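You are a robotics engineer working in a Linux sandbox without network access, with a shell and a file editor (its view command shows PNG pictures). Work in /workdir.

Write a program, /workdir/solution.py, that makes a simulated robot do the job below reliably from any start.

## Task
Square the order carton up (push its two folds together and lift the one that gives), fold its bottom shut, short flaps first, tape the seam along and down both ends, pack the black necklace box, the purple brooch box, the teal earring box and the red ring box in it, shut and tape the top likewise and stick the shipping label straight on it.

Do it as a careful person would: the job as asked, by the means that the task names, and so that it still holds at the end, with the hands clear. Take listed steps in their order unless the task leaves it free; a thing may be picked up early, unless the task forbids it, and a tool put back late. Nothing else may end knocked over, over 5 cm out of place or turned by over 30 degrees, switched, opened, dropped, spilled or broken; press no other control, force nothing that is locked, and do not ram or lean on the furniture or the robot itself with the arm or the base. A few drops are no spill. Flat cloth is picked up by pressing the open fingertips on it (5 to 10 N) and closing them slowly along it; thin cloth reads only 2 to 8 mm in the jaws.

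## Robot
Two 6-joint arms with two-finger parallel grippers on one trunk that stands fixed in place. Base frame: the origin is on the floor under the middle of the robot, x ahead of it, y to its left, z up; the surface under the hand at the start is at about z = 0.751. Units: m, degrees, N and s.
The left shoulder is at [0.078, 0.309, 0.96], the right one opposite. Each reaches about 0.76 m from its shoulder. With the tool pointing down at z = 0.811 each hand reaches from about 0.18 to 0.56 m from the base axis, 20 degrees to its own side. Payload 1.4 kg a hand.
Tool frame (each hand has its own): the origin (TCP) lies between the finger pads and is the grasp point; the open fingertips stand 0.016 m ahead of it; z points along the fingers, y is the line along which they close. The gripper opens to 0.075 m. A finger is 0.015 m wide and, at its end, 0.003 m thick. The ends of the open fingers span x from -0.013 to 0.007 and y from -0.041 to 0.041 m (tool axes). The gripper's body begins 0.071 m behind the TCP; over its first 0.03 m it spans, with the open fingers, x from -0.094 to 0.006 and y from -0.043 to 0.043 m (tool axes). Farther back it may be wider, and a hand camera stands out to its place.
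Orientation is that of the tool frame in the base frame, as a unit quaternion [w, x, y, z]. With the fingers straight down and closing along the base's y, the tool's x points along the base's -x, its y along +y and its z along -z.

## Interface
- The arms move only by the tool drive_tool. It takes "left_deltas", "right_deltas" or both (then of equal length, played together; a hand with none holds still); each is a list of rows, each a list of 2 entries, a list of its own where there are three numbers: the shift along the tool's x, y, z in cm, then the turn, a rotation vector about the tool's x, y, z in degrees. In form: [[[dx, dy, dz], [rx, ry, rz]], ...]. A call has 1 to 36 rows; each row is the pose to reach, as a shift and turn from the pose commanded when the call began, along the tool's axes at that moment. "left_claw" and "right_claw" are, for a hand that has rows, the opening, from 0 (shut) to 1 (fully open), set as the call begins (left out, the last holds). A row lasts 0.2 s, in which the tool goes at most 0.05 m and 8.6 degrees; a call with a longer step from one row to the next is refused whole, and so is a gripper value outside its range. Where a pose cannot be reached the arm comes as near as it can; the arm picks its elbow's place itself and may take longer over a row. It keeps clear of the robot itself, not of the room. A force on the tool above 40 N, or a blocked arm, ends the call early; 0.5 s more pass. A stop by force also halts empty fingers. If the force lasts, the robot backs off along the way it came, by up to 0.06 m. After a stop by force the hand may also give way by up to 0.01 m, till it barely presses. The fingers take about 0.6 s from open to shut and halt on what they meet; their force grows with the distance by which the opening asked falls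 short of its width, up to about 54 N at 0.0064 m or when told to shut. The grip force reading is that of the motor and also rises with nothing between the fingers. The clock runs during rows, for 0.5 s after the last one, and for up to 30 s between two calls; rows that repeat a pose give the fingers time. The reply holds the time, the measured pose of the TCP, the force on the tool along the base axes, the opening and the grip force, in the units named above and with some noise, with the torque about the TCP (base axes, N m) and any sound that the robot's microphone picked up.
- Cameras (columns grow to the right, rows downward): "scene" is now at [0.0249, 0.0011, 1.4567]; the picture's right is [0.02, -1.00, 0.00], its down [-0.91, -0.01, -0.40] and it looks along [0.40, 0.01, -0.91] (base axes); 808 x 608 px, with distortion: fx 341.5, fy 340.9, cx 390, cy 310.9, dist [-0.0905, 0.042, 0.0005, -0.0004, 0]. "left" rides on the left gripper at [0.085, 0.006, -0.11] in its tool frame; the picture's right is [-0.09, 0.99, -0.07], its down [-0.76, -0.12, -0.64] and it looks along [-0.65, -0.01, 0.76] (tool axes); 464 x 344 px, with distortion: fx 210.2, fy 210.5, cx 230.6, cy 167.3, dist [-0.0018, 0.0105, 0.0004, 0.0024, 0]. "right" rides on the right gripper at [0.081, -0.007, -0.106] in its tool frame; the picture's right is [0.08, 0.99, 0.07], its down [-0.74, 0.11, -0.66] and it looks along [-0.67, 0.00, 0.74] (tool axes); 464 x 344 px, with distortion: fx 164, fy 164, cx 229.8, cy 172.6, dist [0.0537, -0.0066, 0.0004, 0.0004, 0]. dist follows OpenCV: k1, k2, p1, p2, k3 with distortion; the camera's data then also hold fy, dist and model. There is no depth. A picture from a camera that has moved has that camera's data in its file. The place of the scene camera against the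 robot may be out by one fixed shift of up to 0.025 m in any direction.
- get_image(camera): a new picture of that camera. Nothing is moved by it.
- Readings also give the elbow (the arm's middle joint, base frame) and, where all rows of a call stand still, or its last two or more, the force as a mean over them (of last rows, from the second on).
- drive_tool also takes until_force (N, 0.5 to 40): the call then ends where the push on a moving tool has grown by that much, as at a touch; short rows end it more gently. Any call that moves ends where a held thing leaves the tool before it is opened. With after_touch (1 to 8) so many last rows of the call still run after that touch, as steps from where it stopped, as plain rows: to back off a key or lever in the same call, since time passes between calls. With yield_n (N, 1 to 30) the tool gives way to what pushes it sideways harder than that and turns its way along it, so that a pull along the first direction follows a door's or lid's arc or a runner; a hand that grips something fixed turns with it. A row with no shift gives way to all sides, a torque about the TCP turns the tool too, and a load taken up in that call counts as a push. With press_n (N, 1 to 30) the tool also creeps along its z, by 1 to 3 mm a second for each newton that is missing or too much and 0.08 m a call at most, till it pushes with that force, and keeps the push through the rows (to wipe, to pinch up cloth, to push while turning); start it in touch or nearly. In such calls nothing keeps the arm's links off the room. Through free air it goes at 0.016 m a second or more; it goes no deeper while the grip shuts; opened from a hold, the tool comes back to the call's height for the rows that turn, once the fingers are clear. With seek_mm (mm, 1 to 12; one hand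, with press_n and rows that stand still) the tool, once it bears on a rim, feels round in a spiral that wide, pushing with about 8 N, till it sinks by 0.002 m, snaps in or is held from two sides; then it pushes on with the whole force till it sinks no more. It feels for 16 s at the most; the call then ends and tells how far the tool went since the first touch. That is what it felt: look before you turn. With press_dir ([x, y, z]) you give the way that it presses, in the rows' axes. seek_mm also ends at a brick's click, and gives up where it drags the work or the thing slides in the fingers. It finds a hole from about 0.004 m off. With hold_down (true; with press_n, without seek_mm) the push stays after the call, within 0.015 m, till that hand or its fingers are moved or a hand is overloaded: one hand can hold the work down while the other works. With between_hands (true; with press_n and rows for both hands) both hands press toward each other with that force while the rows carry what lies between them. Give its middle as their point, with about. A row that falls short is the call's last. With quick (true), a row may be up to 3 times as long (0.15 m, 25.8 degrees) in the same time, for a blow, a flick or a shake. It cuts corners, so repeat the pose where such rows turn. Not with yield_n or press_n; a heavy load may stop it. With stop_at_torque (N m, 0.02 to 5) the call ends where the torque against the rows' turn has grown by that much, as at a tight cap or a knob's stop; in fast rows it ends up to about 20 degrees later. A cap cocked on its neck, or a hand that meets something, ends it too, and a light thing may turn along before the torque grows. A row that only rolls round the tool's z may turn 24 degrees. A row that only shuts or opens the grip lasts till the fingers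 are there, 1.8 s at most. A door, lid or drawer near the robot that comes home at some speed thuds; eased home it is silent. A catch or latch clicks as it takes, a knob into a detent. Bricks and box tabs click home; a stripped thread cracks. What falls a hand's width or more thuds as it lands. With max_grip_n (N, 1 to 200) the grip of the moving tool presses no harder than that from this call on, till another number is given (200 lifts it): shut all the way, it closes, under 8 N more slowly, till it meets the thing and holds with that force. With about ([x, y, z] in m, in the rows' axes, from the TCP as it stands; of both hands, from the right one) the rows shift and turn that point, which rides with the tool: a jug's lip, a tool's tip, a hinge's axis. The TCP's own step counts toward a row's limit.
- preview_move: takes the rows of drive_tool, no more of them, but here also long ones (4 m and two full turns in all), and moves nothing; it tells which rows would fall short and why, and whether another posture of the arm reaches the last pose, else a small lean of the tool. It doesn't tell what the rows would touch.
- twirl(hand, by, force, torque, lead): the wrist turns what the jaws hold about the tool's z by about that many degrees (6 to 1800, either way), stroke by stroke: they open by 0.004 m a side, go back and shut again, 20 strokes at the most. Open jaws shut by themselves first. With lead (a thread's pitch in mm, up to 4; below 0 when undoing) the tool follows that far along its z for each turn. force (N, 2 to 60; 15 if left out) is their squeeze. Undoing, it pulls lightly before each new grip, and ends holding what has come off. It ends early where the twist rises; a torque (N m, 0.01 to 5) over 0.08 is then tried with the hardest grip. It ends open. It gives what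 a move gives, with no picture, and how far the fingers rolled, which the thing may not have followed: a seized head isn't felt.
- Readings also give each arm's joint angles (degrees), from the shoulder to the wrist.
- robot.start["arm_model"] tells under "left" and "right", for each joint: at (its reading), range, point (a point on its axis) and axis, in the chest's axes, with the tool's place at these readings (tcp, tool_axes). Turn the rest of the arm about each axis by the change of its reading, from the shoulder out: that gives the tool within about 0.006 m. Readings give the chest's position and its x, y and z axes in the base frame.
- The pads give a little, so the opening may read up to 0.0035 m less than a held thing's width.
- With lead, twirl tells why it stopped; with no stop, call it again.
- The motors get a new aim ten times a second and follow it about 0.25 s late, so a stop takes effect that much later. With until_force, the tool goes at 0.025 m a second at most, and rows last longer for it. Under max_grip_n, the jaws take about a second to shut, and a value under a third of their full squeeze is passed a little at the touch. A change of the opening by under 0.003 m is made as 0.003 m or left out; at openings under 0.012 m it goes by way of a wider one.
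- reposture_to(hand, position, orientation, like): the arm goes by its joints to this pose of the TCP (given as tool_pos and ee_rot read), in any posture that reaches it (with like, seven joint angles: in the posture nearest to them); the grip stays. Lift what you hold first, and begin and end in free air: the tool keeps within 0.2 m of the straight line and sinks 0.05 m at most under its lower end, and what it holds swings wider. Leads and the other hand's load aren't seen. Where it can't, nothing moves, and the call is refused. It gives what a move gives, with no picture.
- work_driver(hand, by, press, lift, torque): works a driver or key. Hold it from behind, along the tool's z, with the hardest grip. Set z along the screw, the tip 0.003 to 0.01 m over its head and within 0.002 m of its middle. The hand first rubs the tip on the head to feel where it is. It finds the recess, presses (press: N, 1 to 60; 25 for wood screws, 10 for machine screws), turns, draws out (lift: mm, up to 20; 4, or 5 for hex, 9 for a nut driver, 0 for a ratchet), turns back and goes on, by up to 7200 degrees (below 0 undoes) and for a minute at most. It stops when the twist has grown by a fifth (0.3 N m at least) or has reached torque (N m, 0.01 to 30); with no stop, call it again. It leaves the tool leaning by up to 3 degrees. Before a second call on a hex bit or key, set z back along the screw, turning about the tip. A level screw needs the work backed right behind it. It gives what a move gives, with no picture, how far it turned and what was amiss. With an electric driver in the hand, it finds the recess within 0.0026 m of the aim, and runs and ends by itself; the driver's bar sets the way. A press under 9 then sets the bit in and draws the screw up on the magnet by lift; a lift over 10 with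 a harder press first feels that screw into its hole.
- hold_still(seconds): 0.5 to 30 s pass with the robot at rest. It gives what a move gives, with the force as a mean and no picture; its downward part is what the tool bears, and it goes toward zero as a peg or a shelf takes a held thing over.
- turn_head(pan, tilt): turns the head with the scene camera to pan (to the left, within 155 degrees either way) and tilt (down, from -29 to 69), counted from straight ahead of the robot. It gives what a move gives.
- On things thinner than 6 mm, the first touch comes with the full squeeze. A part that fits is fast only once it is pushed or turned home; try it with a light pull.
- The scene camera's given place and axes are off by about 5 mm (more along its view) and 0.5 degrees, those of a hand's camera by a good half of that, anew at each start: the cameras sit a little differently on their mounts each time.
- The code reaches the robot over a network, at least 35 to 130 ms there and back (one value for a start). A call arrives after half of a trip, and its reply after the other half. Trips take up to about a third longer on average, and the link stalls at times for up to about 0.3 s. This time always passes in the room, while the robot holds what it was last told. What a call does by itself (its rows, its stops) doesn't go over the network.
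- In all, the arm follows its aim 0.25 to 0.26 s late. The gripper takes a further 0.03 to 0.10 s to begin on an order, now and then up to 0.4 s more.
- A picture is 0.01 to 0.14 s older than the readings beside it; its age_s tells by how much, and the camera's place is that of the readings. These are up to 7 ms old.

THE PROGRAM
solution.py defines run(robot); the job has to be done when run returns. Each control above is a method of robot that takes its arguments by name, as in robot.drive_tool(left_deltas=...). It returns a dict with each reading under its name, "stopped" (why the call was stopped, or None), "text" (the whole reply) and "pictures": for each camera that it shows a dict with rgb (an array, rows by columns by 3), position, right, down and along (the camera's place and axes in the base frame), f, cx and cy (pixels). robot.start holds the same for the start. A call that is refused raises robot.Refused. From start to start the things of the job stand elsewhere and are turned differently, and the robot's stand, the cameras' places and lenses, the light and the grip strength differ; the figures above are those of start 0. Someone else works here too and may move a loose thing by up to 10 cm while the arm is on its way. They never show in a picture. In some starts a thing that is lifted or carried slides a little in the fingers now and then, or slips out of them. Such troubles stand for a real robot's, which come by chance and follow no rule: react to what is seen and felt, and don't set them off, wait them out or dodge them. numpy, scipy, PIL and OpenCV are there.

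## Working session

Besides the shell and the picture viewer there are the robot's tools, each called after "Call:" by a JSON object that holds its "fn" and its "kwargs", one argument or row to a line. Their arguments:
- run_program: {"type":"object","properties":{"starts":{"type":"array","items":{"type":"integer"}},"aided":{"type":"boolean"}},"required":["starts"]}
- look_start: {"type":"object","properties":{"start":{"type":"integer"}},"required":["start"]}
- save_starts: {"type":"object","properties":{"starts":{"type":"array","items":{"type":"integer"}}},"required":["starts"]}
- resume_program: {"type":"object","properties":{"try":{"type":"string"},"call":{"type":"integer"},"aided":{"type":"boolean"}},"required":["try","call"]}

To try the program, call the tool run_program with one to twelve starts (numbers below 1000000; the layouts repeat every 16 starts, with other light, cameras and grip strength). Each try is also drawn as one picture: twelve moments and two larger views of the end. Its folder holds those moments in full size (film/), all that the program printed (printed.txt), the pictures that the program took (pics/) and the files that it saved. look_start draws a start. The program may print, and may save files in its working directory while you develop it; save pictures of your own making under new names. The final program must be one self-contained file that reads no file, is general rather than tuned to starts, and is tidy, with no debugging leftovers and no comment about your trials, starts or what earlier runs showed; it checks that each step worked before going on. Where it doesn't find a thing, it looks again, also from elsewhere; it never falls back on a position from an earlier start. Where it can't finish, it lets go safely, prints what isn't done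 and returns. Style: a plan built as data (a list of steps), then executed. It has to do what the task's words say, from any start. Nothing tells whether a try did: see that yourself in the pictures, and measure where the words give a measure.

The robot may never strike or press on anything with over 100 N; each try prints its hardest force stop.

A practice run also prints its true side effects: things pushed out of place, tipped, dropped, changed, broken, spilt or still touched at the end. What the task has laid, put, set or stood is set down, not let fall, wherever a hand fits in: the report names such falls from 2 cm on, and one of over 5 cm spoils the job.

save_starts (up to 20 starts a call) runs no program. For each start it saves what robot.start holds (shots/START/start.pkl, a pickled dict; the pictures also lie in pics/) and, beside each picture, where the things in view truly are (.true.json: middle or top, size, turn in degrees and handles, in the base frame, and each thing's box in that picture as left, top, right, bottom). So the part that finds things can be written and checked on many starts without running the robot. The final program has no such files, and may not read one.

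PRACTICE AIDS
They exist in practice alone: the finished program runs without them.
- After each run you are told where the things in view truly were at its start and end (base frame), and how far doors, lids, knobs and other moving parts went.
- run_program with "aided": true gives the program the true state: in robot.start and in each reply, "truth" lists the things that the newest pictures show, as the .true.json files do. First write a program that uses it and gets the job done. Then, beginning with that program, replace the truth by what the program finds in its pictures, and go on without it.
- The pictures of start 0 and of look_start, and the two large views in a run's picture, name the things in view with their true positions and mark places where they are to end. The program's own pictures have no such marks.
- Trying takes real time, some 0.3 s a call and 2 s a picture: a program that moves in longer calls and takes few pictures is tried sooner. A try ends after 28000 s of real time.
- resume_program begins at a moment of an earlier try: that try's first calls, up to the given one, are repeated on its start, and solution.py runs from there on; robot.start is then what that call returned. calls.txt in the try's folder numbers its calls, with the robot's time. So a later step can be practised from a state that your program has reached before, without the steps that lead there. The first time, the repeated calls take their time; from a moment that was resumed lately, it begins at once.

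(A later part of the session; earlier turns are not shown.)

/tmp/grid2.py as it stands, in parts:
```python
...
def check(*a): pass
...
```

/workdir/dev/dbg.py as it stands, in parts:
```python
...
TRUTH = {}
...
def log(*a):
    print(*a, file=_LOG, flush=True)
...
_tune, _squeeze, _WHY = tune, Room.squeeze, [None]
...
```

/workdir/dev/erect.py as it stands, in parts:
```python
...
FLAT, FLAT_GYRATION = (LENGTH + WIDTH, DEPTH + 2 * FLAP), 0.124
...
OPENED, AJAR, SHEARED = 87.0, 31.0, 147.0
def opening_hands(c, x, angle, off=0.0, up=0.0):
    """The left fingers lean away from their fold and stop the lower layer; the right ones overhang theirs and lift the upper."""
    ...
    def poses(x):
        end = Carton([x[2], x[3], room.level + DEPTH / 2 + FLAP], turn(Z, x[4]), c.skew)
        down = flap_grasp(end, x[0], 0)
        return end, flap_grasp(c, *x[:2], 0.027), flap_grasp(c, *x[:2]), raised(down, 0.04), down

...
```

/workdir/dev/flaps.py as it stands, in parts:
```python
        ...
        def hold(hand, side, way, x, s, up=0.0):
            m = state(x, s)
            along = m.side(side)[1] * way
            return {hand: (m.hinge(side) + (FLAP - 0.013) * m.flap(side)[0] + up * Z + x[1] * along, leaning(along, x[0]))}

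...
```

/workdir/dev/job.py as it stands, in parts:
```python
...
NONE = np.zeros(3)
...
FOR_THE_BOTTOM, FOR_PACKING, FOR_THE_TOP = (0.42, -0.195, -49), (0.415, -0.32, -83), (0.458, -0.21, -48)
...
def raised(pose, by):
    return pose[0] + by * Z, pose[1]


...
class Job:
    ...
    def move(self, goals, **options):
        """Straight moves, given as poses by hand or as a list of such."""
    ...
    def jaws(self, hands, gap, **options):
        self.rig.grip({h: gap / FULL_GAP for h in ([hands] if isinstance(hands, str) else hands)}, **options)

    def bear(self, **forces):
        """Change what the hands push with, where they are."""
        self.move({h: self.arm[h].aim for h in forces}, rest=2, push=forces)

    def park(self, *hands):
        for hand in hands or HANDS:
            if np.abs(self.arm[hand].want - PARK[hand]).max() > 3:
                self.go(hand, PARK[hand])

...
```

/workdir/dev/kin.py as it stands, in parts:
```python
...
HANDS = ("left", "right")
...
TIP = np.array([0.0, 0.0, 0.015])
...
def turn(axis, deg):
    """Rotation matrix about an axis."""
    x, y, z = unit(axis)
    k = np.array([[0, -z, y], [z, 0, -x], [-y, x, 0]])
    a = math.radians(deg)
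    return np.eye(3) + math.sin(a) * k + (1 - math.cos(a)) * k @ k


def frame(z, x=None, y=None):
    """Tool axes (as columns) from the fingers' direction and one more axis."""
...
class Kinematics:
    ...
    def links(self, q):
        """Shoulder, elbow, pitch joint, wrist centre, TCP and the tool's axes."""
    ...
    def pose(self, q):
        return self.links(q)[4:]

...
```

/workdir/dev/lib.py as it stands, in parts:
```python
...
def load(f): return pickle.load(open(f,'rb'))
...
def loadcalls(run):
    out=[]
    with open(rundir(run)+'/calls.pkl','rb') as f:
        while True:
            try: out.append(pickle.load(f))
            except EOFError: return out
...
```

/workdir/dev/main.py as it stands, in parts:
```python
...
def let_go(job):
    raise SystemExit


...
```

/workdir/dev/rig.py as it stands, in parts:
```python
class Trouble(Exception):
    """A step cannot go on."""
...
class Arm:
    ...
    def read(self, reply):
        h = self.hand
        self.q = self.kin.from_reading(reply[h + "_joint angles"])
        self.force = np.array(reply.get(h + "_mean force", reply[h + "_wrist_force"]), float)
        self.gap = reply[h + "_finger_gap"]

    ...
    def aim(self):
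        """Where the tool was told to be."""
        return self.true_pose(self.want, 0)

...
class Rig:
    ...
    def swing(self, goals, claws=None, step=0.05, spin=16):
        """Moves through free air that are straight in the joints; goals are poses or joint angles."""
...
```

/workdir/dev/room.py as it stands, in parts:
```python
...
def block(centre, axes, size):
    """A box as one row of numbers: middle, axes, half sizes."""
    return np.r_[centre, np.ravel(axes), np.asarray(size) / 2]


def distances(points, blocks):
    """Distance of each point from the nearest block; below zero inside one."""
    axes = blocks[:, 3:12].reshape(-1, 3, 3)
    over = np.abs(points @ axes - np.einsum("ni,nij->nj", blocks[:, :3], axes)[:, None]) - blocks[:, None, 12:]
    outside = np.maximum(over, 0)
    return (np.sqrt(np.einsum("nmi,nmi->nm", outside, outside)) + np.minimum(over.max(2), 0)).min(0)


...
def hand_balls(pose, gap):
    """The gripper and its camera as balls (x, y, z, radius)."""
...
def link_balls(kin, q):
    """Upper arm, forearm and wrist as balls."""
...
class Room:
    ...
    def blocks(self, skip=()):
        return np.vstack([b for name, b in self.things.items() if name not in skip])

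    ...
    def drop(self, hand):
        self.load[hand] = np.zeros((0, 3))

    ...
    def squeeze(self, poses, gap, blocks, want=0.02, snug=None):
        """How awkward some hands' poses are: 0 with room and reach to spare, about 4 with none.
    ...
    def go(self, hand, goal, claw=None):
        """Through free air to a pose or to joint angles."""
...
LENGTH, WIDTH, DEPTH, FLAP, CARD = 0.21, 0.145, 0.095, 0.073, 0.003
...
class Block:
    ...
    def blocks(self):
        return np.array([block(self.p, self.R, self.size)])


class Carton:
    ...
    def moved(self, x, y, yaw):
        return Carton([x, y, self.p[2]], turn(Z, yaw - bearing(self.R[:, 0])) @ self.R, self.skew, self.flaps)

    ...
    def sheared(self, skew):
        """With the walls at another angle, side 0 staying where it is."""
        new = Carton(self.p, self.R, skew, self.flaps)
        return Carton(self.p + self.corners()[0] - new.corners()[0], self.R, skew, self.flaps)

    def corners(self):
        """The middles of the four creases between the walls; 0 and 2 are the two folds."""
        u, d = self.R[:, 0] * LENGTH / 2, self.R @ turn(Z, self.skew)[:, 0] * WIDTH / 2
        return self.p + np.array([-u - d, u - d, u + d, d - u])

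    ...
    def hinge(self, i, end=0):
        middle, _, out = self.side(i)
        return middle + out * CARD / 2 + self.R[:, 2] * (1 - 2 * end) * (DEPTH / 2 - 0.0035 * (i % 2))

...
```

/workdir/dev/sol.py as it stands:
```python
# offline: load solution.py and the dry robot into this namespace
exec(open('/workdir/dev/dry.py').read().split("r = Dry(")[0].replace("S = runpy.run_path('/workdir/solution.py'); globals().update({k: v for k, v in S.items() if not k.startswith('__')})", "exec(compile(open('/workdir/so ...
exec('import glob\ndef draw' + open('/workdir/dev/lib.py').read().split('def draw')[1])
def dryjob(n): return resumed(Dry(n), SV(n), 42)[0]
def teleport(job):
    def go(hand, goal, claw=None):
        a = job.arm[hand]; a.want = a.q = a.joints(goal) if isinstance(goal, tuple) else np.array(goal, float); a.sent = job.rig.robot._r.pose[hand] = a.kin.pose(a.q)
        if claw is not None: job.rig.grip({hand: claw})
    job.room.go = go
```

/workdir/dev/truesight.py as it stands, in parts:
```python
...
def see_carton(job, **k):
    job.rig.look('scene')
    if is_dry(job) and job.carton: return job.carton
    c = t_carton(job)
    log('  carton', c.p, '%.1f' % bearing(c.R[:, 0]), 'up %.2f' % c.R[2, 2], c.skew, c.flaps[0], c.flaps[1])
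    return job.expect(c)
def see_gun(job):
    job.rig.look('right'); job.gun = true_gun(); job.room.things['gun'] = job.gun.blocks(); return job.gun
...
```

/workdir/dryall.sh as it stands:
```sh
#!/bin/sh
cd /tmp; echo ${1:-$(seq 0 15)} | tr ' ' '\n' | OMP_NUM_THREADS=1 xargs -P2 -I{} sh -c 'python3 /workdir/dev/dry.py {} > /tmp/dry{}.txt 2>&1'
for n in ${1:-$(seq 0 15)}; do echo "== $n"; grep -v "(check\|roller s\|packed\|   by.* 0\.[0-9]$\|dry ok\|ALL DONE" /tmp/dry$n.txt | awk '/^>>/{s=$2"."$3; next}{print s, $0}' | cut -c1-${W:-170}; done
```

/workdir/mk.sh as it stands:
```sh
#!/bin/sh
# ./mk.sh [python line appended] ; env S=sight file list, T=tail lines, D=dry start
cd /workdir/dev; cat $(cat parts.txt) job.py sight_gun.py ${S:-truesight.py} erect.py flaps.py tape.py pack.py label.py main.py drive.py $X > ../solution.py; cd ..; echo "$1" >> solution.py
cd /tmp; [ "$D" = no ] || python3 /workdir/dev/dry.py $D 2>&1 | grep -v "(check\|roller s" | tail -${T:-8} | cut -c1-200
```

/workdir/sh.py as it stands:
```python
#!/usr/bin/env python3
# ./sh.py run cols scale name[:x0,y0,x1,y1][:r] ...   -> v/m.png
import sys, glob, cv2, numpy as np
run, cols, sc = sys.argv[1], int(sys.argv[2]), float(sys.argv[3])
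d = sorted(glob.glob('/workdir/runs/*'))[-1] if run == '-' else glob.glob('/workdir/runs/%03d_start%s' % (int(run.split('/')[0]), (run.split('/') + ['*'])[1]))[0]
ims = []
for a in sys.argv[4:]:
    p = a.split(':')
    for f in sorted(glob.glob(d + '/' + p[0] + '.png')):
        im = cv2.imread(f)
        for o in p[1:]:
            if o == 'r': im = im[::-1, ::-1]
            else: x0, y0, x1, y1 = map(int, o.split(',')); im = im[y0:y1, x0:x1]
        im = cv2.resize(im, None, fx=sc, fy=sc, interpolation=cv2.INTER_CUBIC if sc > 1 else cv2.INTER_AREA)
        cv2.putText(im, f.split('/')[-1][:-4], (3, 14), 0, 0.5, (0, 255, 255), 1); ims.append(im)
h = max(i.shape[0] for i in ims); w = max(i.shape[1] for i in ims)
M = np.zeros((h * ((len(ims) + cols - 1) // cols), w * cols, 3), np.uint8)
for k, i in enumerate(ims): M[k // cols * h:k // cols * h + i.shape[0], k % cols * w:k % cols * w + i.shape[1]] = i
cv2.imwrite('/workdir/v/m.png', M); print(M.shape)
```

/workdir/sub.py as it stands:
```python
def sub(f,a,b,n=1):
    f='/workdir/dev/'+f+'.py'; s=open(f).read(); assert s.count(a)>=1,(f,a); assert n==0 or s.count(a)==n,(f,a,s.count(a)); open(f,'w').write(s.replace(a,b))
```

```bash
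cd /workdir && cat > lg <<'E'
#!/bin/sh
# ./lg run/start from-pattern [lines] [width]
d=$(ls -d /workdir/runs/0*${1%/*}_start${1#*/} | tail -1); sed -n "/^>> ${2:-1 0}/,\$p" $d/log.txt | grep -v "^CHECKPOINT" | sed 's/ *$//; s/  */ /g' | cut -c1-${4:-200} | head -${3:-70}
E
./lg 62/3 "1 0" 80; ./lg 62/6 "1 1"; ./lg 62/5
```

```text
>> 1 0 place_flat_carton
>> 1 1 open_carton
#42 t=38 l[446 -5 806] e[-1 0 -1] f[0 0 0] g0.0
#43 t=40 r[467 -390 810] e[-2 0 1] f[0 0 1] g0.0
PIC 044s
 carton [ 0.466 -0.202 0.748] -87.3 up -0.00 2.0 [0. 0. 0. 0.] [0. 0. 0. 0.]
#45 t=41 l[447 -7 769] e[-1 -1 0] f[0 0 -1] g0.0 r[467 -389 773] e[-1 1 -1] f[0 0 1] g0.0
#46 t=42 l[444 -4 759] e[-4 5 2] f[1 -2 -9] g0.0 r[468 -389 758] e[-1 1 -1] f[0 0 0] g0.0
#47 t=44 l[444 -4 759] e[-4 5 2] f[1 -2 -9] g0.0 r[468 -379 758] e[0 -2 -1] f[0 0 -1] g0.0 C[0.467,-0.125,0.747] y-88 t0
#48 t=45 l[443 -5 759] e[-5 4 2] f[2 -7 -10] g0.0 r[466 -367 758] e[-2 10 -1] f[-1 5 1] g0.0 C[0.468,-0.113,0.747] y-89 t0
#49 t=47 l[442 -5 758] e[-6 4 1] f[3 -16 -9] g0.0 r[467 -364 772] e[-1 12 1] f[-1 15 0] g0.0 C[0.468,-0.113,0.746] y-89 t0 lw=7
#50 t=48 l[441 -6 758] e[-7 4 1] f[3 -16 -9] g0.0 r[466 -363 784] e[-2 12 1] f[-1 15 0] g0.0 lw=12
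#51 t=50 l[442 -5 758] e[-6 5 1] f[2 -9 -6] g0.0 r[466 -360 802] e[-2 8 -2] f[-1 6 1] g0.0 C[0.468,-0.113,0.748] y-89 t1 lw=17
#52 t=51 l[443 -5 759] e[-5 8 2] f[2 -7 -4] g0.0 r[470 -352 841] e[4 -5 -1] f[-1 5 1] g0.0 C[0.469,-0.112,0.76] y-88 t7
#53 t=54 l[456 -24 756] e[6 17 2] f[2 -9 -5] g0.0 r[466 -273 896] e[3 -3 5] f[-1 2 -2] g0.0 C[0.478,-0.136,0.748] y-92 t1 lw=79
#54 t=59 l[450 -13 759] e[2 -4 2] f[0 1 0] g0.0 r[467 -359 825] e[0 -3 0] f[0 1 -1] g0.0 C[0.472,-0.124,0.746] y-89 t0 lw=30
#55 t=60 l[445 1 794] e[-3 1 -3] f[0 1 1] g0.0 r[468 -366 865] e[1 0 -1] f[0 0 1] g0.0 C[0.472,-0.124,0.746] y-90 t0 lw=27
#56 t=63 l[320 417 1018] e[2 1 2] f[0 0 -1] g0.0
#57 t=65 r[267 -512 1018] e[1 0 -1] f[0 0 1] g0.0 kw=153
PIC 058s
 carton [ 0.469 -0.188 0.778] -89.4 up -0.00 26.599999999999994 [0. 0. 0. 0.] [0.1 0. 0. 0. ]
>> 2 0 stand_carton_up
#59 t=71 l[320 -224 812] e[-2 1 0] f[1 -2 -1] g34.0
#60 t=73 l[360 -249 812] e[-1 0 0] f[2 -3 -2] g34.0
#61 t=74 l[360 -251 827] e[-1 -2 3] f[0 1 0] g2.0 C[0.483,-0.115,0.802] y-97 t26 ftf=1.2 kbf=-6 ktf=-1 lw=25
#62 t=77 l[493 -224 1003] e[-2 1 -10] f[0 0 1] g2.0 C[0.364,-0.181,0.879] y-53 t87 ftf=1.3 kbf=-2.5 lw=32
#63 t=79 l[498 -229 979] e[4 -4 5] f[1 -1 -1] g2.0 C[0.362,-0.185,0.868] y-53 t92 ftf=1.5 kbf=2.0 ktf=0 rbf=-1
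#64 t=80 l[497 -230 979] e[3 -5 6] f[1 -1 -1] g30.0 C[0.359,-0.187,0.865] y-53 t90 kbf=1
#65 t=81 l[489 -218 1013] e[0 0 -4] f[0 1 1] g30.0
#66 t=86 l[320 416 1015] e[1 0 -1] f[0 0 1] g30.0 kw=148
PIC 067s rtf=1.3 rw=32
 carton [ 0.424 -0.212 0.863] -53.1 up 1.00 31.80000000000001 [ 0.1 -0.6 1. -0.1] [ 1.5 1.3 -0.3 -0.1]
>> 2 1 square_carton
#68 t=92 l[357 -127 1010] e[-2 -1 -3] f[1 -1 -1] g40.0
#69 t=95 r[491 -297 1011] e[0 2 -2] f[0 0 0] g40.0
#70 t=96 l[358 -128 968] e[-1 -2 1] f[1 -1 -1] g40.0 r[490 -297 967] e[-1 2 -1] f[0 0 0] g40.0 C[0.354,-0.191,0.865] y-52 t88
#71 t=97 l[358 -126 965] e[0 -1 -3] f[0 0 0] g2.0 r[490 -298 966] e[-1 1 -2] f[0 0 1] g2.0 C[0.358,-0.187,0.865] y-52 t90 lw=30 rbf=0
#72 t=102 l[469 -144 973] e[3 1 5] f[1 -1 -2] g2.0 r[421 -352 966] e[-5 3 -2] f[3 -1 -2] g2.2 C[0.38,-0.229,0.87] y-104 t88 kbf=-1.4 lbf=-1.6 lw=91 rbf=1.8
#73 t=103 l[467 -146 970] e[1 -1 2] f[0 0 0] g24.0 r[423 -353 966] e[-3 1 -2] f[1 -1 -1] g24.0 C[0.382,-0.228,0.865] y-101 t90 lbf=-1 lw=85 rbf=1.4
#74 t=104 l[466 -146 1001] e[0 -1 -7] f[-1 0 1] g24.0 r[426 -355 1006] e[1 -1 -2] f[-1 0 1] g24.0
#75 t=109 l[319 415 1015] e[1 -1 -1] f[0 0 1] g24.0
#76 t=111 r[266 -512 1017] e[0 0 -1] f[0 0 1] g24.0 ftf=-1.1 kw=95 rw=85
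PIC 077s
 carton [ 0.45 -0.247 0.863] -100.6 up 1.00 85.2 [-0.4 1.4 -1.4 -0.6] [-1.1 1.3 -0.2 -0.1]
>> 3 0 place_carton
 by left 0 1 [68.702 -0.006 1.118] 0.0
#78 t=116 l[376 -222 1014] e[-3 0 2] f[0 1 1] g40.0
#79 t=117 l[375 -223 971] e[-4 -1 1] f[0 1 1] g40.0
#80 t=118 l[376 -223 969] e[-3 -1 -1] f[0 0 0] g2.0 C[0.373,-0.226,0.866] y-101 t90 fbf=-1 ftf=0 lw=82
#81 t=121 l[357 -232 970] e[0 3 0] f[0 0 1] g2.0 C[0.36,-0.232,0.866] y-50 t89 fbf=0 lw=67
#82 t=122 l[356 -232 969] e[0 3 -1] f[1 -2 -1] g25.0 C[0.361,-0.231,0.865] y-49 t90
#83 t=123 l[357 -233 1011] e[1 1 -2] f[-1 1 1] g25.0
#84 t=128 l[319 415 1014] e[0 -1 -1] f[0 0 1] g25.0 rw=67
PIC 085s
 carton [ 0.428 -0.207 0.863] -49.3 up 1.00 67.3 [-0.4 1.4 -1.4 -0.6] [ 0.4 1.3 -0.2 -0.1]
>> 3 1 fold_short_flaps
#86 t=133 l[350 -94 1002] e[-1 1 -2] f[0 0 0] g0.0
#87 t=135 r[505 -316 1000] e[1 0 -1] f[0 0 1] g0.0
#88 t=136 l[355 -107 972] e[0 2 1] f[0 0 0] g0.0 r[500 -302 967] e[1 0 -2] f[1 0 -1] g0.0
#89 t=140 l[364 -139 874] e[-8 18 -14] f[0 0 -1] g0.0 r[499 -263 908] e[11 -13 16] f[3 1 -9] g0.0 C[0.348,-0.274,0.868] y13 t87 kbf=1.7 ktf=1.8 lbf=-1.4 lw=30 rbf=-2.7 rtf=0
#90 t=142 l[374 -158 894] e[-1 7 -6] f[0 -1 0] g0.0 r[494 -245 908] e[7 0 9] f[0 1 -2] g0.0 C[0.359,-0.292,0.865] y29 t90 fbf=1.9 kbf=2.9 ktf=1.5 lbf=-1.3 lw=24 rbf=-1.4
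#91 t=144 l[351 -95 1003] e[0 -1 -1] f[0 1 1] g0.0 r[504 -316 1000] e[0 0 -1] f[0 0 1] g0.0 C[0.423,-0.317,0.865] y31 t90 fbf=1.4 ftf=-1 kbf=1.4 ktf=1.2 lbf=-1.2 lw=52 rbf=0
#92 t=147 l[320 416 1016] e[1 0 0] f[0 0 0] g0.0
#93 t=149 r[267 -512 1017] e[1 -1 -1] f[0 0 1] g0.0
PIC 094s
 carton [ 0.428 -0.243 0.863] 30.7 up 1.00 51.8 [ 1.4 -0.2 1.4 -1.2] [-0.8 0. 1.2 -0.1]
TROUBLE fold_short_flaps a short flap has not stayed down [1678, 145] check(see_carton(job, flaps=True).flaps[0, 1::2].min() > 52, "a short flap has not stayed
PIC 095s
>> 1 1 open_carton
#42 t=39 l[468 -59 818] e[0 2 0] f[0 0 -1] g0.0
#43 t=41 r[450 -444 819] e[-4 4 -2] f[0 0 1] g0.0
PIC 044s
 carton [ 0.479 -0.26 0.759] -92.3 up 0.00 2.0 [0. 0. 0. 0.] [0. 0. 0. 0.]
#45 t=42 l[467 -62 779] e[-2 1 -1] f[0 0 0] g0.0 r[453 -445 787] e[-1 2 1] f[0 0 0] g0.0
#46 t=44 l[463 -60 768] e[-6 6 0] f[1 -1 -7] g0.0 r[453 -445 769] e[-1 2 -2] f[0 0 0] g0.0
#47 t=45 l[463 -60 768] e[-6 6 0] f[1 -1 -7] g0.0 r[453 -436 770] e[-1 -1 -1] f[0 0 0] g0.0 C[0.487,-0.183,0.757] y-92 t0
#48 t=47 l[461 -61 768] e[-7 6 -1] f[1 -7 -8] g0.0 r[454 -423 770] e[0 11 -1] f[0 5 1] g0.0 C[0.49,-0.171,0.757] y-93 t0
#49 t=49 l[460 -61 767] e[-8 6 -1] f[1 -16 -8] g0.0 r[451 -421 780] e[-3 13 -2] f[1 15 0] g0.0 C[0.489,-0.171,0.757] y-94 t0 lw=6
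#50 t=50 l[460 -61 767] e[-8 6 -1] f[1 -16 -8] g0.0 r[451 -419 793] e[-3 13 -1] f[1 15 -1] g0.0 lw=12
#51 t=52 l[461 -60 767] e[-7 7 -1] f[1 -9 -5] g0.0 r[453 -417 814] e[-1 9 -1] f[0 6 0] g0.0 C[0.489,-0.171,0.76] y-93 t2 lw=16
#52 t=53 l[462 -61 767] e[-7 11 -1] f[2 -7 -4] g0.0 r[456 -409 852] e[1 -4 -1] f[0 5 0] g0.0 C[0.49,-0.17,0.773] y-93 t9 lw=14
#53 t=56 l[465 -74 766] e[-2 41 1] f[6 -17 -10] g0.0 r[460 -362 911] e[2 -17 8] f[0 5 0] g0.0 stops so far: 1, the hardest at 40 N / stopped in row 10 (left hand): the force on the tool passed its lim
#54 t=57 l[466 -74 767] e[0 0 0] f[0 0 0] g0.0 stops so far: 1, the hardest at 40 N
#55 t=57 r[459 -362 911] e[-1 -1 0] f[0 0 0] g0.0 stops so far: 1, the hardest at 40 N C[0.493,-0.193,0.764] y-94 t4 lw=59
TROUBLE open_carton a move was stopped (stopped in row 10 (left hand): the force on the tool passed its limit at 40 N (the readings are from after the stop); the commanded pose is now the measured one
PIC 056s
>> 1 0 place_flat_carton
>> 1 1 open_carton
>> 2 0 stand_carton_up
 tune stand_carton_up [80 3 0.38 -0.248 -56] 27.2 0:lm5 1:lm-13
#42 t=42 l[323 -356 880] e[-29 21 45] f[-1 1 1] g34.6
#43 t=43 l[351 -378 832] e[-1 -1 -3] f[1 -2 0] g34.6
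TROUBLE stand_carton_up the left arm is too short for a move [1507, 1187] job.move({"left": grasp}, step=0.012)
PIC 044s
```

```bash
cd /workdir && ./lg 62/1
```

```text
>> 1 0 place_flat_carton
 tune opening_plan [-0.003 34 31 0.047 90 34] 5.1
 tune opening_place [0.445 -0.237 -65] 9.7 0:r>gun14 5:l>robot-4
 tune opening_place [0.438 -0.23 -60 0.001 24 6 0.037 75 34] 2.9
 goal [ 0.392 -0.266 -89.419] [ 0.438 -0.23 -60.354]
 push right [2. 0. 0.04] [21.33 -0.262 20.002] 1 -> [ 0.392 -0.226 -89.419]
#42 t=43 r[384 -460 803] e[1 0 1] f[1 0 -2] g0.0
#43 t=46 r[381 -410 762] e[-1 -2 0] f[0 0 1] g0.0
#44 t=47 r[382 -415 800] e[0 1 -2] f[-1 0 2] g0.0
#45 t=49 r[266 -502 1016] e[2 1 -1] f[0 0 1] g0.0
PIC 046s
 carton [ 0.393 -0.227 0.749] -89.4 up 0.00 2.0 [0. 0. 0. 0.] [0. 0. 0. 0.]
 tune opening_plan [0.003 32 21 0.041 89 32] 5.1 5:l>robot8
 push right [ 0. -0.096 0.012] [-2.352 -0.397 -6.384] 1 -> [ 0.393 -0.239 -85.09 ]
#47 t=54 r[289 -36 800] e[-1 -1 -1] f[0 0 -1] g0.0
#48 t=57 r[278 -62 761] e[1 5 1] f[0 -1 0] g0.0
#49 t=58 r[275 -58 800] e[-1 1 0] f[0 0 1] g0.0
#50 t=61 r[265 -503 1016] e[1 0 -1] f[0 0 1] g0.0
PIC 051s
 carton [ 0.393 -0.233 0.749] -86.1 up -0.00 2.0 [0. 0. 0. 0.4] [0. 0. 0. 0.]
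 tune opening_plan [0.006 31 30 0.035 88 28] 6.4 5:l>robot4
 push right [ 1. -0.152 0.04 ] [ 0.585 -1.244 32.927] 1 -> [ 0.432 -0.223 -63.412]
#52 t=66 r[262 -396 801] e[-1 -1 1] f[0 0 -1] g0.0
#53 t=70 r[383 -416 760] e[-2 -1 0] f[0 0 0] g0.0
#54 t=71 r[376 -419 799] e[-1 -1 -1] f[0 0 1] g0.0
#55 t=73 r[266 -502 1017] e[2 0 0] f[0 0 1] g0.0
PIC 056s C[0.33,-0.164,0.748] y-46 t0
 carton [ 0.377 -0.216 0.75 ] -46.3 up -0.00 2.0 [0. 0. 0.4 0.4] [0. 0. 0. 0.]
 tune opening_plan [0.052 36 7 0.061 75 31] 70.2 0:lm-1 1:lm-1 2:lm2 3:lm3 4:lm-8 5:lm-8
 push right [0. 0.072 0.04 ] [ 5.118 0.242 -12.926] 1 -> [ 0.402 -0.247 -56.946]
#57 t=78 r[290 -26 801] e[1 -1 0] f[0 0 -2] g0.0
#58 t=82 r[354 -51 762] e[-2 4 1] f[1 -1 -1] g0.0 C[0.356,-0.18,0.748] y-58 t0
#59 t=83 r[353 -48 800] e[1 1 -1] f[0 0 0] g0.0
#60 t=86 r[267 -503 1016] e[3 0 -1] f[0 0 1] g0.0
PIC 061s
 carton [ 0.391 -0.241 0.75 ] -58.1 up 0.00 2.0 [0. 0. 0.4 0.4] [0. 0. 0. 0.4]
 tune opening_plan [0.041 39 8 0.023 85 39] 7.8 5:l>robot1
 push right [1. 0. 0.04] [ 0.427 -0.493 25.996] 1 -> [ 0.425 -0.22 -58.054]
#62 t=90 r[274 -317 801] e[1 0 0] f[0 0 -1] g0.0
#63 t=93 r[314 -292 761] e[-2 -3 0] f[0 1 0] g0.0 C[0.39,-0.159,0.748] y-57 t0
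#64 t=94 r[310 -294 799] e[0 -1 -1] f[0 1 2] g0.0
#65 t=96 r[265 -502 1015] e[0 0 -1] f[0 0 2] g0.0
PIC 066s
 carton [ 0.427 -0.219 0.75 ] -56.5 up -0.00 2.0 [0. 0. 0.5 0.4] [0. 0. 0. 0.4]
 tune opening_plan [-0.006 24 6 0.043 78 34] 0.9
>> 1 1 open_carton
 tune opening_plan [-0.006 24 6 0.043 78 34] 0.9
#67 t=102 l[313 -56 809] e[-1 0 0] f[0 0 0] g0.0
#68 t=104 r[533 -376 810] e[3 0 0] f[0 0 -2] g0.0
PIC 069s
 carton [ 0.427 -0.219 0.75 ] -56.5 up -0.00 2.0 [0. 0. 0.5 0.4] [0. 0. 0. 0.4]
#70 t=105 l[312 -56 796] e[-2 2 25] f[7 -6 -14] g0.0 r[529 -376 785] e[-1 1 10] f[1 0 -5] g0.0 left hand out of reach, approached as far as the arm can: row 2 (row 2: the arm would meet the robot's bo
#71 t=106 l[312 -57 797] e[0 -1 1] f[0 0 0] g0.0
#72 t=107 r[529 -375 785] e[0 -1 0] f[0 0 0] g0.0
TROUBLE open_carton a move was stopped (out of reach) [1473, 1192] job.move({"left": hands(start, 0.003, 0.012)["left"], "right": hands(start, 0.013, 0.015)[
PIC 073s
```

```bash
cd /workdir && grep "^#70" runs/062_start1/log.txt; grep -h -o "out of reach.*" runs/*/log.txt | cut -c1-220 | sed 's/row [0-9]*/row/g; s/rows [0-9, ]*/rows/' | sort | uniq -c | sort -rn | head; cat > /tmp/a.py <<'E'
exec(open('/workdir/dev/sol.py').read())
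job=dryjob(1)
for c in loadcalls((62,1)):
    if c['n']==70:
        a=job.arm['left']
        for nm,q in (('got',c['arms']['left']['q']),('want',c['arms']['left']['want'])):
            print(nm,q); L=a.kin.links(q); print(np.array(L[:5]))
            b=link_balls(a.kin,q); print(np.round(1000*(distances(b[:,:3],np.array(job.room.things['robot']))-b[:,3])))
            b=hand_balls(a.kin.pose(q),0); print(np.round(1000*(distances(b[:,:3],np.array(job.room.things['robot']))-b[:,3]))[-9:])
E
cd /tmp; python3 a.py; cd /workdir; ./sh.py 62/1 1 1.3 073s
```

```text
#70 t=105 l[312 -56 796] e[-2 2 25] f[7 -6 -14] g0.0 r[529 -376 785] e[-1 1 10] f[1 0 -5] g0.0 left hand out of reach, approached as far as the arm can: row 2 (row 2: the arm would meet the robot's body; short by 0.014 m and 0.0 degrees) 
      2 out of reach)
      1 out of reach, approached as far as the arm can: row (row: the arm would meet the robot's body; short by 0.014 m and 0.0 degrees) 
      1 out of reach, approached as far as the arm can: row (row: the arm would meet the robot's body; short by 0.01 m and 0.0 degrees) / the left forearm leant on something, up to 9 N C[0.465,-0.12,0.746] y-87 t0 gun[0.55
      1 out of reach, approached as far as the arm can: row (row: the arm would meet the other arm; short by 0.006 m and 1.0 degrees) gun[0.343,-0.023,0.97] y-55 t90
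      1 out of reach, approached as far as the arm can: row (row: the arm would meet the other arm; short by 0.004 m and 1.0 degrees) gun[0.369,-0.067,0.99] y-57 t90
      1 out of reach, approached as far as the arm can: row (row: the arm can't take that pose from this posture; short by 0.01 m and 8.0 degrees) 
      1 out of reach) [1473, 1192] job.move({"left": hands(start, 0.003, 0.012)["left"], "right": hands(start, 0.013, 0.015)[
got [-59.6  30.7 111.1  17.3  23.3 -91.6]
[[ 0.07   0.283  0.96 ]
 [ 0.138  0.166  1.187]
 [ 0.239 -0.005  1.032]
 [ 0.252 -0.028  0.962]
 [ 0.305 -0.068  0.804]]
[141. 158. 147. 137. 138. 141. 147. 154. 164. 163. 143. 125. 123. 123. 129.  92. 110. 129. 129. 146.]
[105.  97.  93.  93.  83.  68.  53.  39.   5.]
want [-59.49   34.687 111.782  12.283  23.541 -91.35 ]
[[ 0.07   0.283  0.96 ]
 [ 0.146  0.153  1.177]
 [ 0.241 -0.006  1.006]
 [ 0.254 -0.029  0.937]
 [ 0.308 -0.07   0.779]]
[136. 154. 143. 135. 141. 145. 151. 159. 167. 144. 123. 105. 103. 107. 118.  81.  99. 118. 118. 130.]
[107.  95.  85.  81.  84.  70.  56.  42.   7.]
(790, 1050, 3)
```

View /workdir/v/m.png

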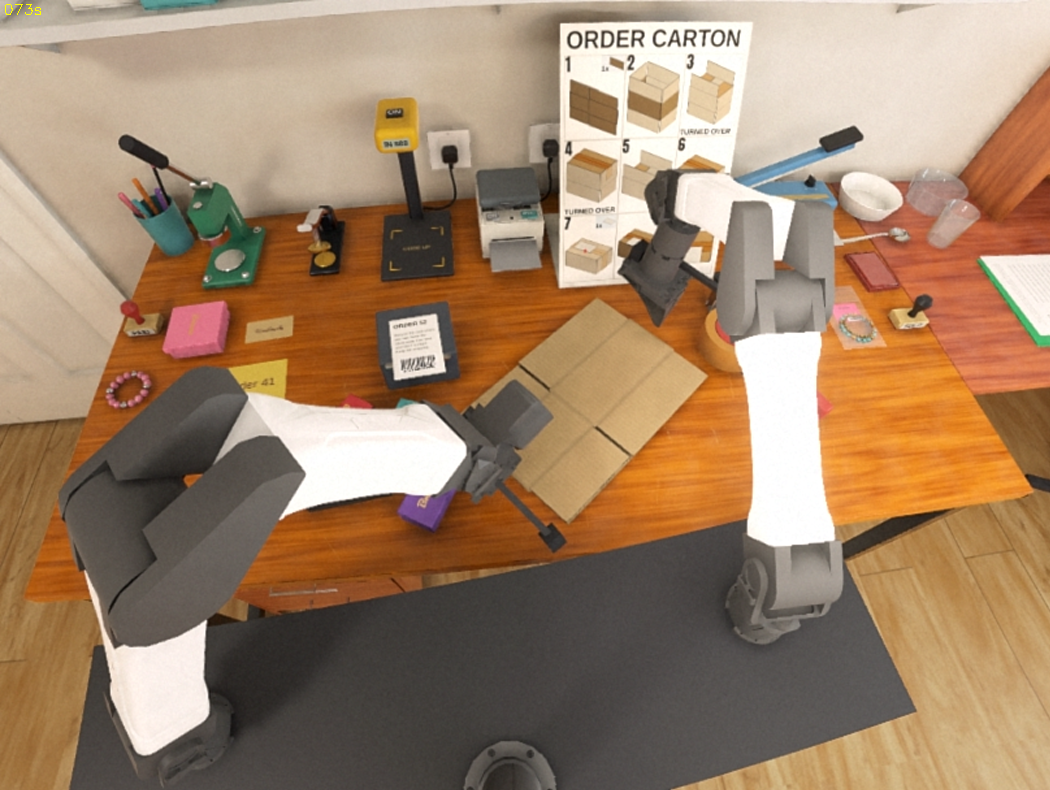

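```bash
cd /workdir && python3 - <<'E'
from sub import sub
sub('room','block([0.035, 0, 0.85], np.eye(3), [0.23, 0.85, 0.086])','block([0.035, 0, 0.85], np.eye(3), [0.25, 0.87, 0.106])')
sub('erect','DEPTH + 2 * FLAP), 0.124','DEPTH + 2 * FLAP), 0.1')
sub('erect','''    pushes = np.array([(edge, aside * (FLAT[1 - edge % 2] / 2 - 0.025), far)
                       for edge, aside, far in product(range(4), np.linspace(-1, 1, 9), (0.012, 0.025, 0.04, 0.06, 0.085))])''',
'''    pushes = np.array([(edge, aside, stroke / (1 + (aside / FLAT_GYRATION) ** 2))
                       for edge, aside, stroke in product(range(4), np.linspace(-0.1, 0.1, 9), (0.018, 0.03, 0.045, 0.07, 0.1))])''')
sub('erect','''    foot = c.corners()[0] + x[0] * v + (up - CARD) * Z + (np.interp(angle, [AJAR + 5, 80], [0, abs(x[3])]) - 0.007) * u''',
'''    foot = c.corners()[0] + x[0] * v + (up - CARD) * Z + (np.interp(angle, [50, 85], [0, abs(x[3])]) - 0.007) * u''')
sub('erect','''    u, hands = c.R[:, 0], partial(opening_hands, c, x)
    start, hard = max(0, c.skew - 3), 14 + 3 * job.tries

    def lift(angles, step, stop, down, push, **options):
        job.move([hands(a) for a in angles], step=step, push={"left": stop * u - down * Z, "right": push}, **options)
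''','''    u, start, hard = c.R[:, 0], max(0, c.skew - 3), 14 + 3 * job.tries
    amiss = dict.fromkeys(HANDS, NONE)

    def hands(*state):
        return {h: (p + amiss[h], R) for h, (p, R) in opening_hands(c, x, *state).items()}

    def lift(angles, step, stop, down, push, **options):
        job.move([hands(a) for a in angles], step=step, push={"left": stop * u - down * Z, "right": push}, **options)
''')
sub('erect','''    lift([start + 4.7], 0.002,''','''    amiss.update({h: np.clip((arm.pose[0] - arm.aim[0]) @ u * 0.7, -0.01, 0.01) * u for h, arm in job.arm.items()})
    lift([start + 4.7], 0.002,''')
sub('erect','''    lift(np.linspace(45, OPENED, 9), 0.013, 2, 0, -2 * u - Z)
''','''    amiss["left"] += 0.008 * Z
    lift([45, 50], 0.006, 3, 1, -3.5 * u - Z)
    lift(np.linspace(55, OPENED, 7), 0.013, 2, 0, -2 * u - Z)
''')
sub('flaps','''        job.move([hold(*how, x, s, 0.004) for s in np.linspace(0, 1, 7)]''','''        job.move([hold(*how, x, s, 0.004 if c.flaps[1].min() > 45 else 0.03) for s in np.linspace(0, 1, 7)]''')
sub('flaps','''"""Draw the open carton to a place (x, y, yaw) by one of its upright flaps."""''','''"""Bring the open carton to a place (x, y, yaw) by one of its upright flaps. Without a bottom it would shear if it were drawn."""''')
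sub('dbg',"""        if n in T: th = T[n]['now'] if n[0] != 'b' else 180 - T[n]['now']""","""        if 'order carton ' + n in TRUTH and th == 90: th = TRUTH['order carton ' + n]['now'] if n[0] != 'b' else 180 - TRUTH['order carton ' + n]['now']
    for n in ('left wall', 'right wall', 'back wall'):
        if n in T: th = T[n]['now'] if n[0] != 'b' else 180 - T[n]['now']""")
sub('room','''        self.load = {h: np.zeros((0, 3)) for h in HANDS}
''','''        self.load, self.taken_at = {h: np.zeros((0, 3)) for h in HANDS}, {}
''')
sub('room','''        p, R = self.rig.arm[hand].pose
        self.load[hand] = (filled''','''        p, R = self.taken_at[hand] = self.rig.arm[hand].pose
        self.load[hand] = (filled''')
sub('room','''        self.load[hand] = np.zeros((0, 3))
''','''        self.load[hand] = np.zeros((0, 3))
        self.taken_at.pop(hand, None)
''')
sub('main','''def let_go(job):
    raise SystemExit
''','''def let_go(job):
    """After trouble: put back what is held and take the hands off everything."""
    rig, room = job.rig, job.room
    for hand in ("right", "left"):
        arm, taken_at = job.arm[hand], room.taken_at.get(hand)
        with suppress(Trouble, rig.robot.Refused):
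            job.bear(**{hand: NONE})
        with suppress(Trouble, rig.robot.Refused):
            if taken_at:
                rig.swing({hand: arm.want + LIFT}, step=0.015)
                job.go(hand, raised(taken_at, 0.06))
                job.move({hand: taken_at}, step=0.012)
        room.drop(hand)
        arm.weight, arm.at = 0.0, TIP
        with suppress(Trouble, rig.robot.Refused):
            job.jaws(hand, arm.gap + 0.015, max_grip_n=200)
            rig.swing({hand: arm.want + LIFT}, step=0.02)
    for hand in ("right", "left", "right"):
        with suppress(Trouble, rig.robot.Refused):
            job.park(hand)
''')
sub('job','''
# The carton's places''','''LIFT = np.array([0.0, -9, 0, 9, 0, 0])

# The carton's places''')
sub('kin','from functools import partial','from contextlib import suppress\nfrom functools import partial')
sub('drive','''                let_go(job)
''','''                let_go(job); see_carton(job); see_gun(job)
''')
sub('main','[stand_carton_up, square_carton]','[stand_carton_up, square_carton, partial(place_carton, usual=FOR_THE_BOTTOM), check_square]')
sub('main','''def check_shut(job):''','''def check_square(job):
    check(abs(job.carton.skew - 89) < 6, "the carton is not square")


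def check_shut(job):''')
sub('rig','''            within = np.clip(lead, self.kin.LOW + 0.3, self.kin.HIGH - 0.3)
            if np.abs(within - lead).max() > 4:
                raise Trouble(f"a joint of the {self.hand} arm would pass its end")
            poses.append(self.kin.pose(within))''','''            check(np.maximum(self.kin.LOW - q, q - self.kin.HIGH).max() < 4, f"a joint of the {self.hand} arm would pass its end")
            poses.append(self.kin.pose(np.clip(lead, self.kin.LOW + 0.3, self.kin.HIGH - 0.3)))''')
E
D=no ./mk.sh "UNTIL=(3,0)"; ./dryall.sh | grep -v "tune opening_place" | cut -c1-130
```

```text
== 0
1.0   tune opening_plan [0 27 -5 0.004 76 13] 9.2 5:l>robot-6
1.0    goal [   0.366   -0.258 -121.535] [  0.484  -0.225 -74.939]
1.0    push right [ 2.    -0.075  0.045] [15.809  0.222 17.094] 1 -> [   0.382   -0.217 -102.284]
1.0   tune opening_plan [0.009 34 34 0.054 87 23] 12.8 5:l>robot-5
1.0    push right [1.    0.    0.045] [ 0.779 -0.464 58.197] 1 -> [   0.426   -0.226 -102.284]
1.0   tune opening_plan [-0.023 30 6 0.027 66 32] 2.0 5:l>robot4
1.0    push right [ 1.    -0.075  0.064] [ -1.765  -1.082 -34.439] 1 -> [  0.49   -0.225 -74.782]
== 1
1.0   tune opening_plan [-0.002 25 26 0.048 90 29] 9.3 5:l>robot-0
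1.0    goal [  0.392  -0.266 -89.418] [  0.442  -0.234 -62.295]
1.0    push right [2.    0.025 0.042] [12.8   -2.396  8.627] 1 -> [  0.394  -0.223 -95.485]
1.0   tune opening_plan [-0.007 31 6 0.045 85 36] 7.9 5:l>robot-1
1.0    push right [ 0.    -0.1    0.022] [-11.364   8.163 -11.293] 1 -> [  0.395  -0.246 -82.593]
1.0   tune opening_plan [-0.012 25 39 0.051 89 31] 14.3 5:l>robot-7
1.0    push right [ 1.    -0.075  0.045] [-7.4   -0.043 27.572] 1 -> [  0.437  -0.233 -63.342]
== 2
1.0   tune opening_plan [-0.005 11 70 0.034 87 22] 2223.2 0:lm-34,rm-51 1:lm-34,rm-37 2:lm-33,rm7 3:lm-33 4:lm-159 5:lm-171
1.0    goal [  0.469  -0.28  -13.94 ] [  0.433  -0.326 -85.321]
1.0    push right [3.    0.05  0.056] [ 17.479   4.984 -28.742] 1 -> [  0.448  -0.332 -29.983]
1.0   tune opening_plan [-0.029 9 40 0.045 82 15] 1713.3 0:lm-16,rm-10 1:lm-16,rm-6 2:lm-15 3:lm-12 4:lm-152 5:lm-157
1.0    push right [2.    0.075 0.029] [23.452 -0.608 16.374] 1 -> [  0.424  -0.315 -42.358]
1.0   tune opening_plan [-0.005 18 17 0.014 86 16] 418.0 0:lm-2,rm9 1:lm-3 2:lm-2 3:lm-2 4:lm-69 5:lm-64
1.0    push right [3.   0.1  0.05] [16.57   2.46   0.807] 1 -> [  0.383  -0.342 -71.006]
1.0   tune opening_plan [0.023 29 21 0.045 78 23] 49.2 0:r>gun-0 4:lm-15 5:lm-5
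1.0    push right [1.    0.025 0.066] [-10.731   2.479  41.899] 1 -> [  0.446  -0.326 -80.443]
1.0   tune opening_plan [-0.025 35 5 0.053 78 26] 6.7 0:r>gun2 4:lm2
1.0    push right [3.    0.075 0.012] [19.288  1.041  7.334] 1 -> [  0.435  -0.328 -85.394]
1.0   tune opening_plan [0.001 25 10 0.039 75 28] 5.0 0:l>teal 8,r>gun4 1:l>teal 7 3:l>teal 5
1.0    WATCH r>feede9@1452
1.1   tune opening_plan [0.001 25 10 0.039 75 28] 5.0 0:l>teal 8,r>gun4 1:l>teal 7 3:l>teal 5
1.1    WATCH l>teal 6@1476 r>gun0@1480
2.1   tune square_carton [60 32 0.397 -0.205 -147 63 27 0.416 -0.255 -94 62 11 -0.003 -0.006] 3.8 
== 3
== 4
1.0   tune opening_plan [-0.053 23 20 0.029 76 23] 4.7 0:r>gun3
1.0    goal [  0.48   -0.263 -84.356] [   0.407   -0.28  -117.673]
1.0    push right [2.    0.05  0.036] [25.862  2.665 25.216] 1 -> [  0.48   -0.227 -94.67 ]
1.0   tune opening_plan [-0.036 43 15 0.042 72 23] 11.5 0:l>label3 1:l>label3 2:l>label4 3:l>label4
1.0    push right [3.    0.075 0.045] [21.343 -3.718  6.33 ] 1 -> [   0.437   -0.216 -113.921]
1.0   tune opening_plan [-0.045 50 -4 0.065 80 14] 20.4 0:l>label1 1:l>feede1 2:l>label1 3:l>feede1
1.0    push right [0.    0.    0.045] [17.588 14.412 -8.946] 1 -> [   0.418   -0.257 -113.921]
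1.0   tune opening_plan [0.001 22 22 0.034 67 27] 5.5 0:l>feede2 1:l>feede2
1.0    push right [0.    0.025 0.028] [10.557  1.694  0.134] 1 -> [   0.406   -0.282 -117.965]
1.0    WATCH r>gun0@1452
1.1    WATCH lm3@1476
== 5
1.0   tune opening_plan [-0.013 45 26 0.038 85 9] 32.8 0:r>gun-4 4:lm-11
1.0    goal [  0.491  -0.333 -74.909] [  0.461  -0.322 -91.194]
1.0    push right [2.    0.075 0.012] [18.419 -2.877 27.968] 1 -> [  0.488  -0.322 -79.86 ]
1.0   tune opening_plan [-0.008 14 28 0.044 75 15] 14.1 0:r>gun4 4:lm-1
1.0    push right [3.    0.075 0.029] [28.374 -1.276  9.841] 1 -> [  0.459  -0.324 -92.236]
1.0    WATCH r>gun3@1452
2.0 TROUBLE stand_carton_up the left arm is too short for a move [1518, 1190] job.move({"left": [(grasp[0] + 0.15 * Z, blend(grasp
== 6
== 7
== 8
1.0   tune opening_plan [0.003 38 2 0.024 86 42] 32.5 0:r>robot2 4:lm-2 5:lm-1
1.0    goal [   0.335   -0.231 -109.248] [   0.404   -0.237 -118.26 ]
1.0    push right [2.    0.025 0.094] [ 0.779 -0.464 58.197] 1 -> [   0.376   -0.147 -122.73 ]
1.0   tune opening_plan [-0.032 45 -13 0.013 63 31] 54.2 0:l>label0,r>robot8 1:l>label0 2:l>label0 3:l>feede-11 4:lm2,l>robot6 5:l
1.0    push right [1.   0.   0.07] [ 0.779 -0.464 58.197] 1 -> [   0.435   -0.185 -122.73 ]
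1.0   tune opening_plan [0.015 29 16 0.078 57 19] 23.2 0:l>feede-7 1:l>feede-7 2:l>feede8
1.0    push right [0.    0.    0.045] [ 17.508   6.568 -15.064] 1 -> [   0.41    -0.222 -122.73 ]
== 9
== 10
1.0   tune opening_plan [-0.05 39 11 0.061 76 15] 7.7 0:l>label4 1:l>label4 2:l>label7
1.0    goal [   0.501   -0.299 -111.62 ] [  0.451  -0.295 -93.375]
1.0    push right [ 3.    -0.025  0.042] [24.819 -0.242 16.035] 1 -> [   0.461   -0.286 -105.553]
== 11
1.0   tune opening_plan [-0.038 33 15 0.052 47 30] 49.4 0:l>label0 1:l>label0 2:l>label1 3:l>purpl1 4:lm-4 5:lm-7
1.0    goal [   0.478   -0.131 -134.999] [   0.448   -0.187 -112.275]
1.0    push left [ 0.    -0.05   0.036] [28.834  2.368  8.017] 1 -> [   0.455   -0.159 -124.686]
== 12
== 13
== 14
== 15
```

```bash
cd /workdir && cat > /tmp/a.py <<'E'
exec(open('/workdir/dev/sol.py').read())
def fg(c, x, gap, off=0.0):
    way, tilt, pitch, aside = x
    R = c.R @ turn(X, -pitch) @ frame(turn(Y, -way) @ -Z, x=-X) @ turn(X, tilt)
    s=np.sign(R[2,1])
    return c.hinge(2) + c.R @ [aside, 0, FLAP + off] - R @ [0.007, -s*gap / 2, TIP[2] - 0.019 / max(0.4,math.cos(math.radians(way)))], R
for k in (0,1,2,4,5,8,10,11,7,14):
    job=dryjob(k); room=job.room; c=job.carton
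    if k==2: c=c.moved(0.44,-0.33,-90)
    o=c.sheared(28); blocks=room.blocks(['carton'])
    out=[]
    for mx in (0,25,45):
        def cost(x): return sum(room.squeeze({'left':fg(o,x,0.045,off)},0.045,blocks,0.012,o.blocks()) for off in (0,0.03))+max(0,x[0]-66,x[1]-32,x[2]-mx,-x[2]-10)/2+200*max(0,-x[3]-0.075)
        x,cst=_tune(cost,[58,22,mx/3,-0.06],[10,8,mx/3+.1,0.015],6,20)
        R=fg(o,x,0)[1]
        out.append('%s %.1f dip %.0f tot %.0f s%d'%(np.round(x*[1,1,1,1000]),cst,math.degrees(math.asin(-R[2,2])),math.degrees(math.acos(abs(R[2,1]))),np.sign(R[2,1])))
    print(k,c.place,' | '.join(out))
E
cd /tmp; python3 a.py
```

```text
0 [   0.366   -0.258 -121.535] [  66.   22.   -0. -107.] 9.3 dip 22 tot 22 s1 | [ 65.  31.  22. -97.] 6.9 dip 37 tot 44 s1 | [ 54.  29.  47. -78.] 2.2 dip 45 tot 67 s1
1 [  0.392  -0.266 -89.418] [ 90.  35.   0. -68.] 44.3 dip 36 tot 36 s1 | [ 41.  45.  35. -84.] 12.5 dip 63 tot 74 s1 | [ 42.  32.  47. -60.] 1.5 dip 56 tot 73 s1
2 [  0.44  -0.33 -90.  ] [ 66.  31.  -0. -67.] 0.6 dip 31 tot 31 s1 | [ 54.  24.  15. -62.] 0.0 dip 32 tot 35 s1 | [ 55.  20.  19. -59.] 0.0 dip 30 tot 35 s1
4 [  0.486  -0.25  -77.703] [ 54.  27.  -0. -58.] 0.0 dip 27 tot 27 s1 | [ 54.  21.   9. -62.] 0.0 dip 25 tot 26 s1 | [ 54.  21.  13. -62.] 0.0 dip 27 tot 29 s1
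5 [  0.49   -0.304 -69.09 ] [ 77.  16.   0. -79.] 7.8 dip 17 tot 17 s1 | [ 64.   5.  24. -84.] 3.0 dip 16 tot 27 s1 | [ 66.   7.  29. -84.] 3.1 dip 18 tot 32 s1
8 [  0.388  -0.228 -87.031] [93. 27.  0. -6.] 40.4 dip -26 tot 26 s-1 | [ 28.  37.  35. -70.] 9.2 dip 63 tot 67 s1 | [ 35.  33.  46. -54.] 2.1 dip 61 tot 74 s1
10 [   0.511   -0.28  -104.944] [ 54.  22.   0. -58.] 0.0 dip 22 tot 22 s1 | [ 54.  22.   7. -61.] 0.0 dip 26 tot 27 s1 | [ 54.  21.  12. -59.] 0.0 dip 28 tot 30 s1
11 [   0.478   -0.131 -134.999] [ 36.  15.  -0. -58.] 0.0 dip 15 tot 15 s1 | [ 42.  10.   8. -59.] 0.0 dip 16 tot 17 s1 | [ 40.   9.  13. -64.] 0.0 dip 19 tot 21 s1
7 [   0.437   -0.282 -108.624] [ 54.  27.  -0. -55.] 0.0 dip 27 tot 27 s1 | [ 53.  21.   8. -60.] 0.0 dip 26 tot 26 s1 | [ 54.  21.  13. -62.] 0.0 dip 28 tot 31 s1
14 [   0.463   -0.283 -105.689] [ 54.  24.  -0. -63.] 0.0 dip 24 tot 24 s1 | [ 54.  21.   7. -60.] 0.0 dip 25 tot 26 s1 | [ 54.  22.  14. -58.] 0.0 dip 30 tot 32 s1
```

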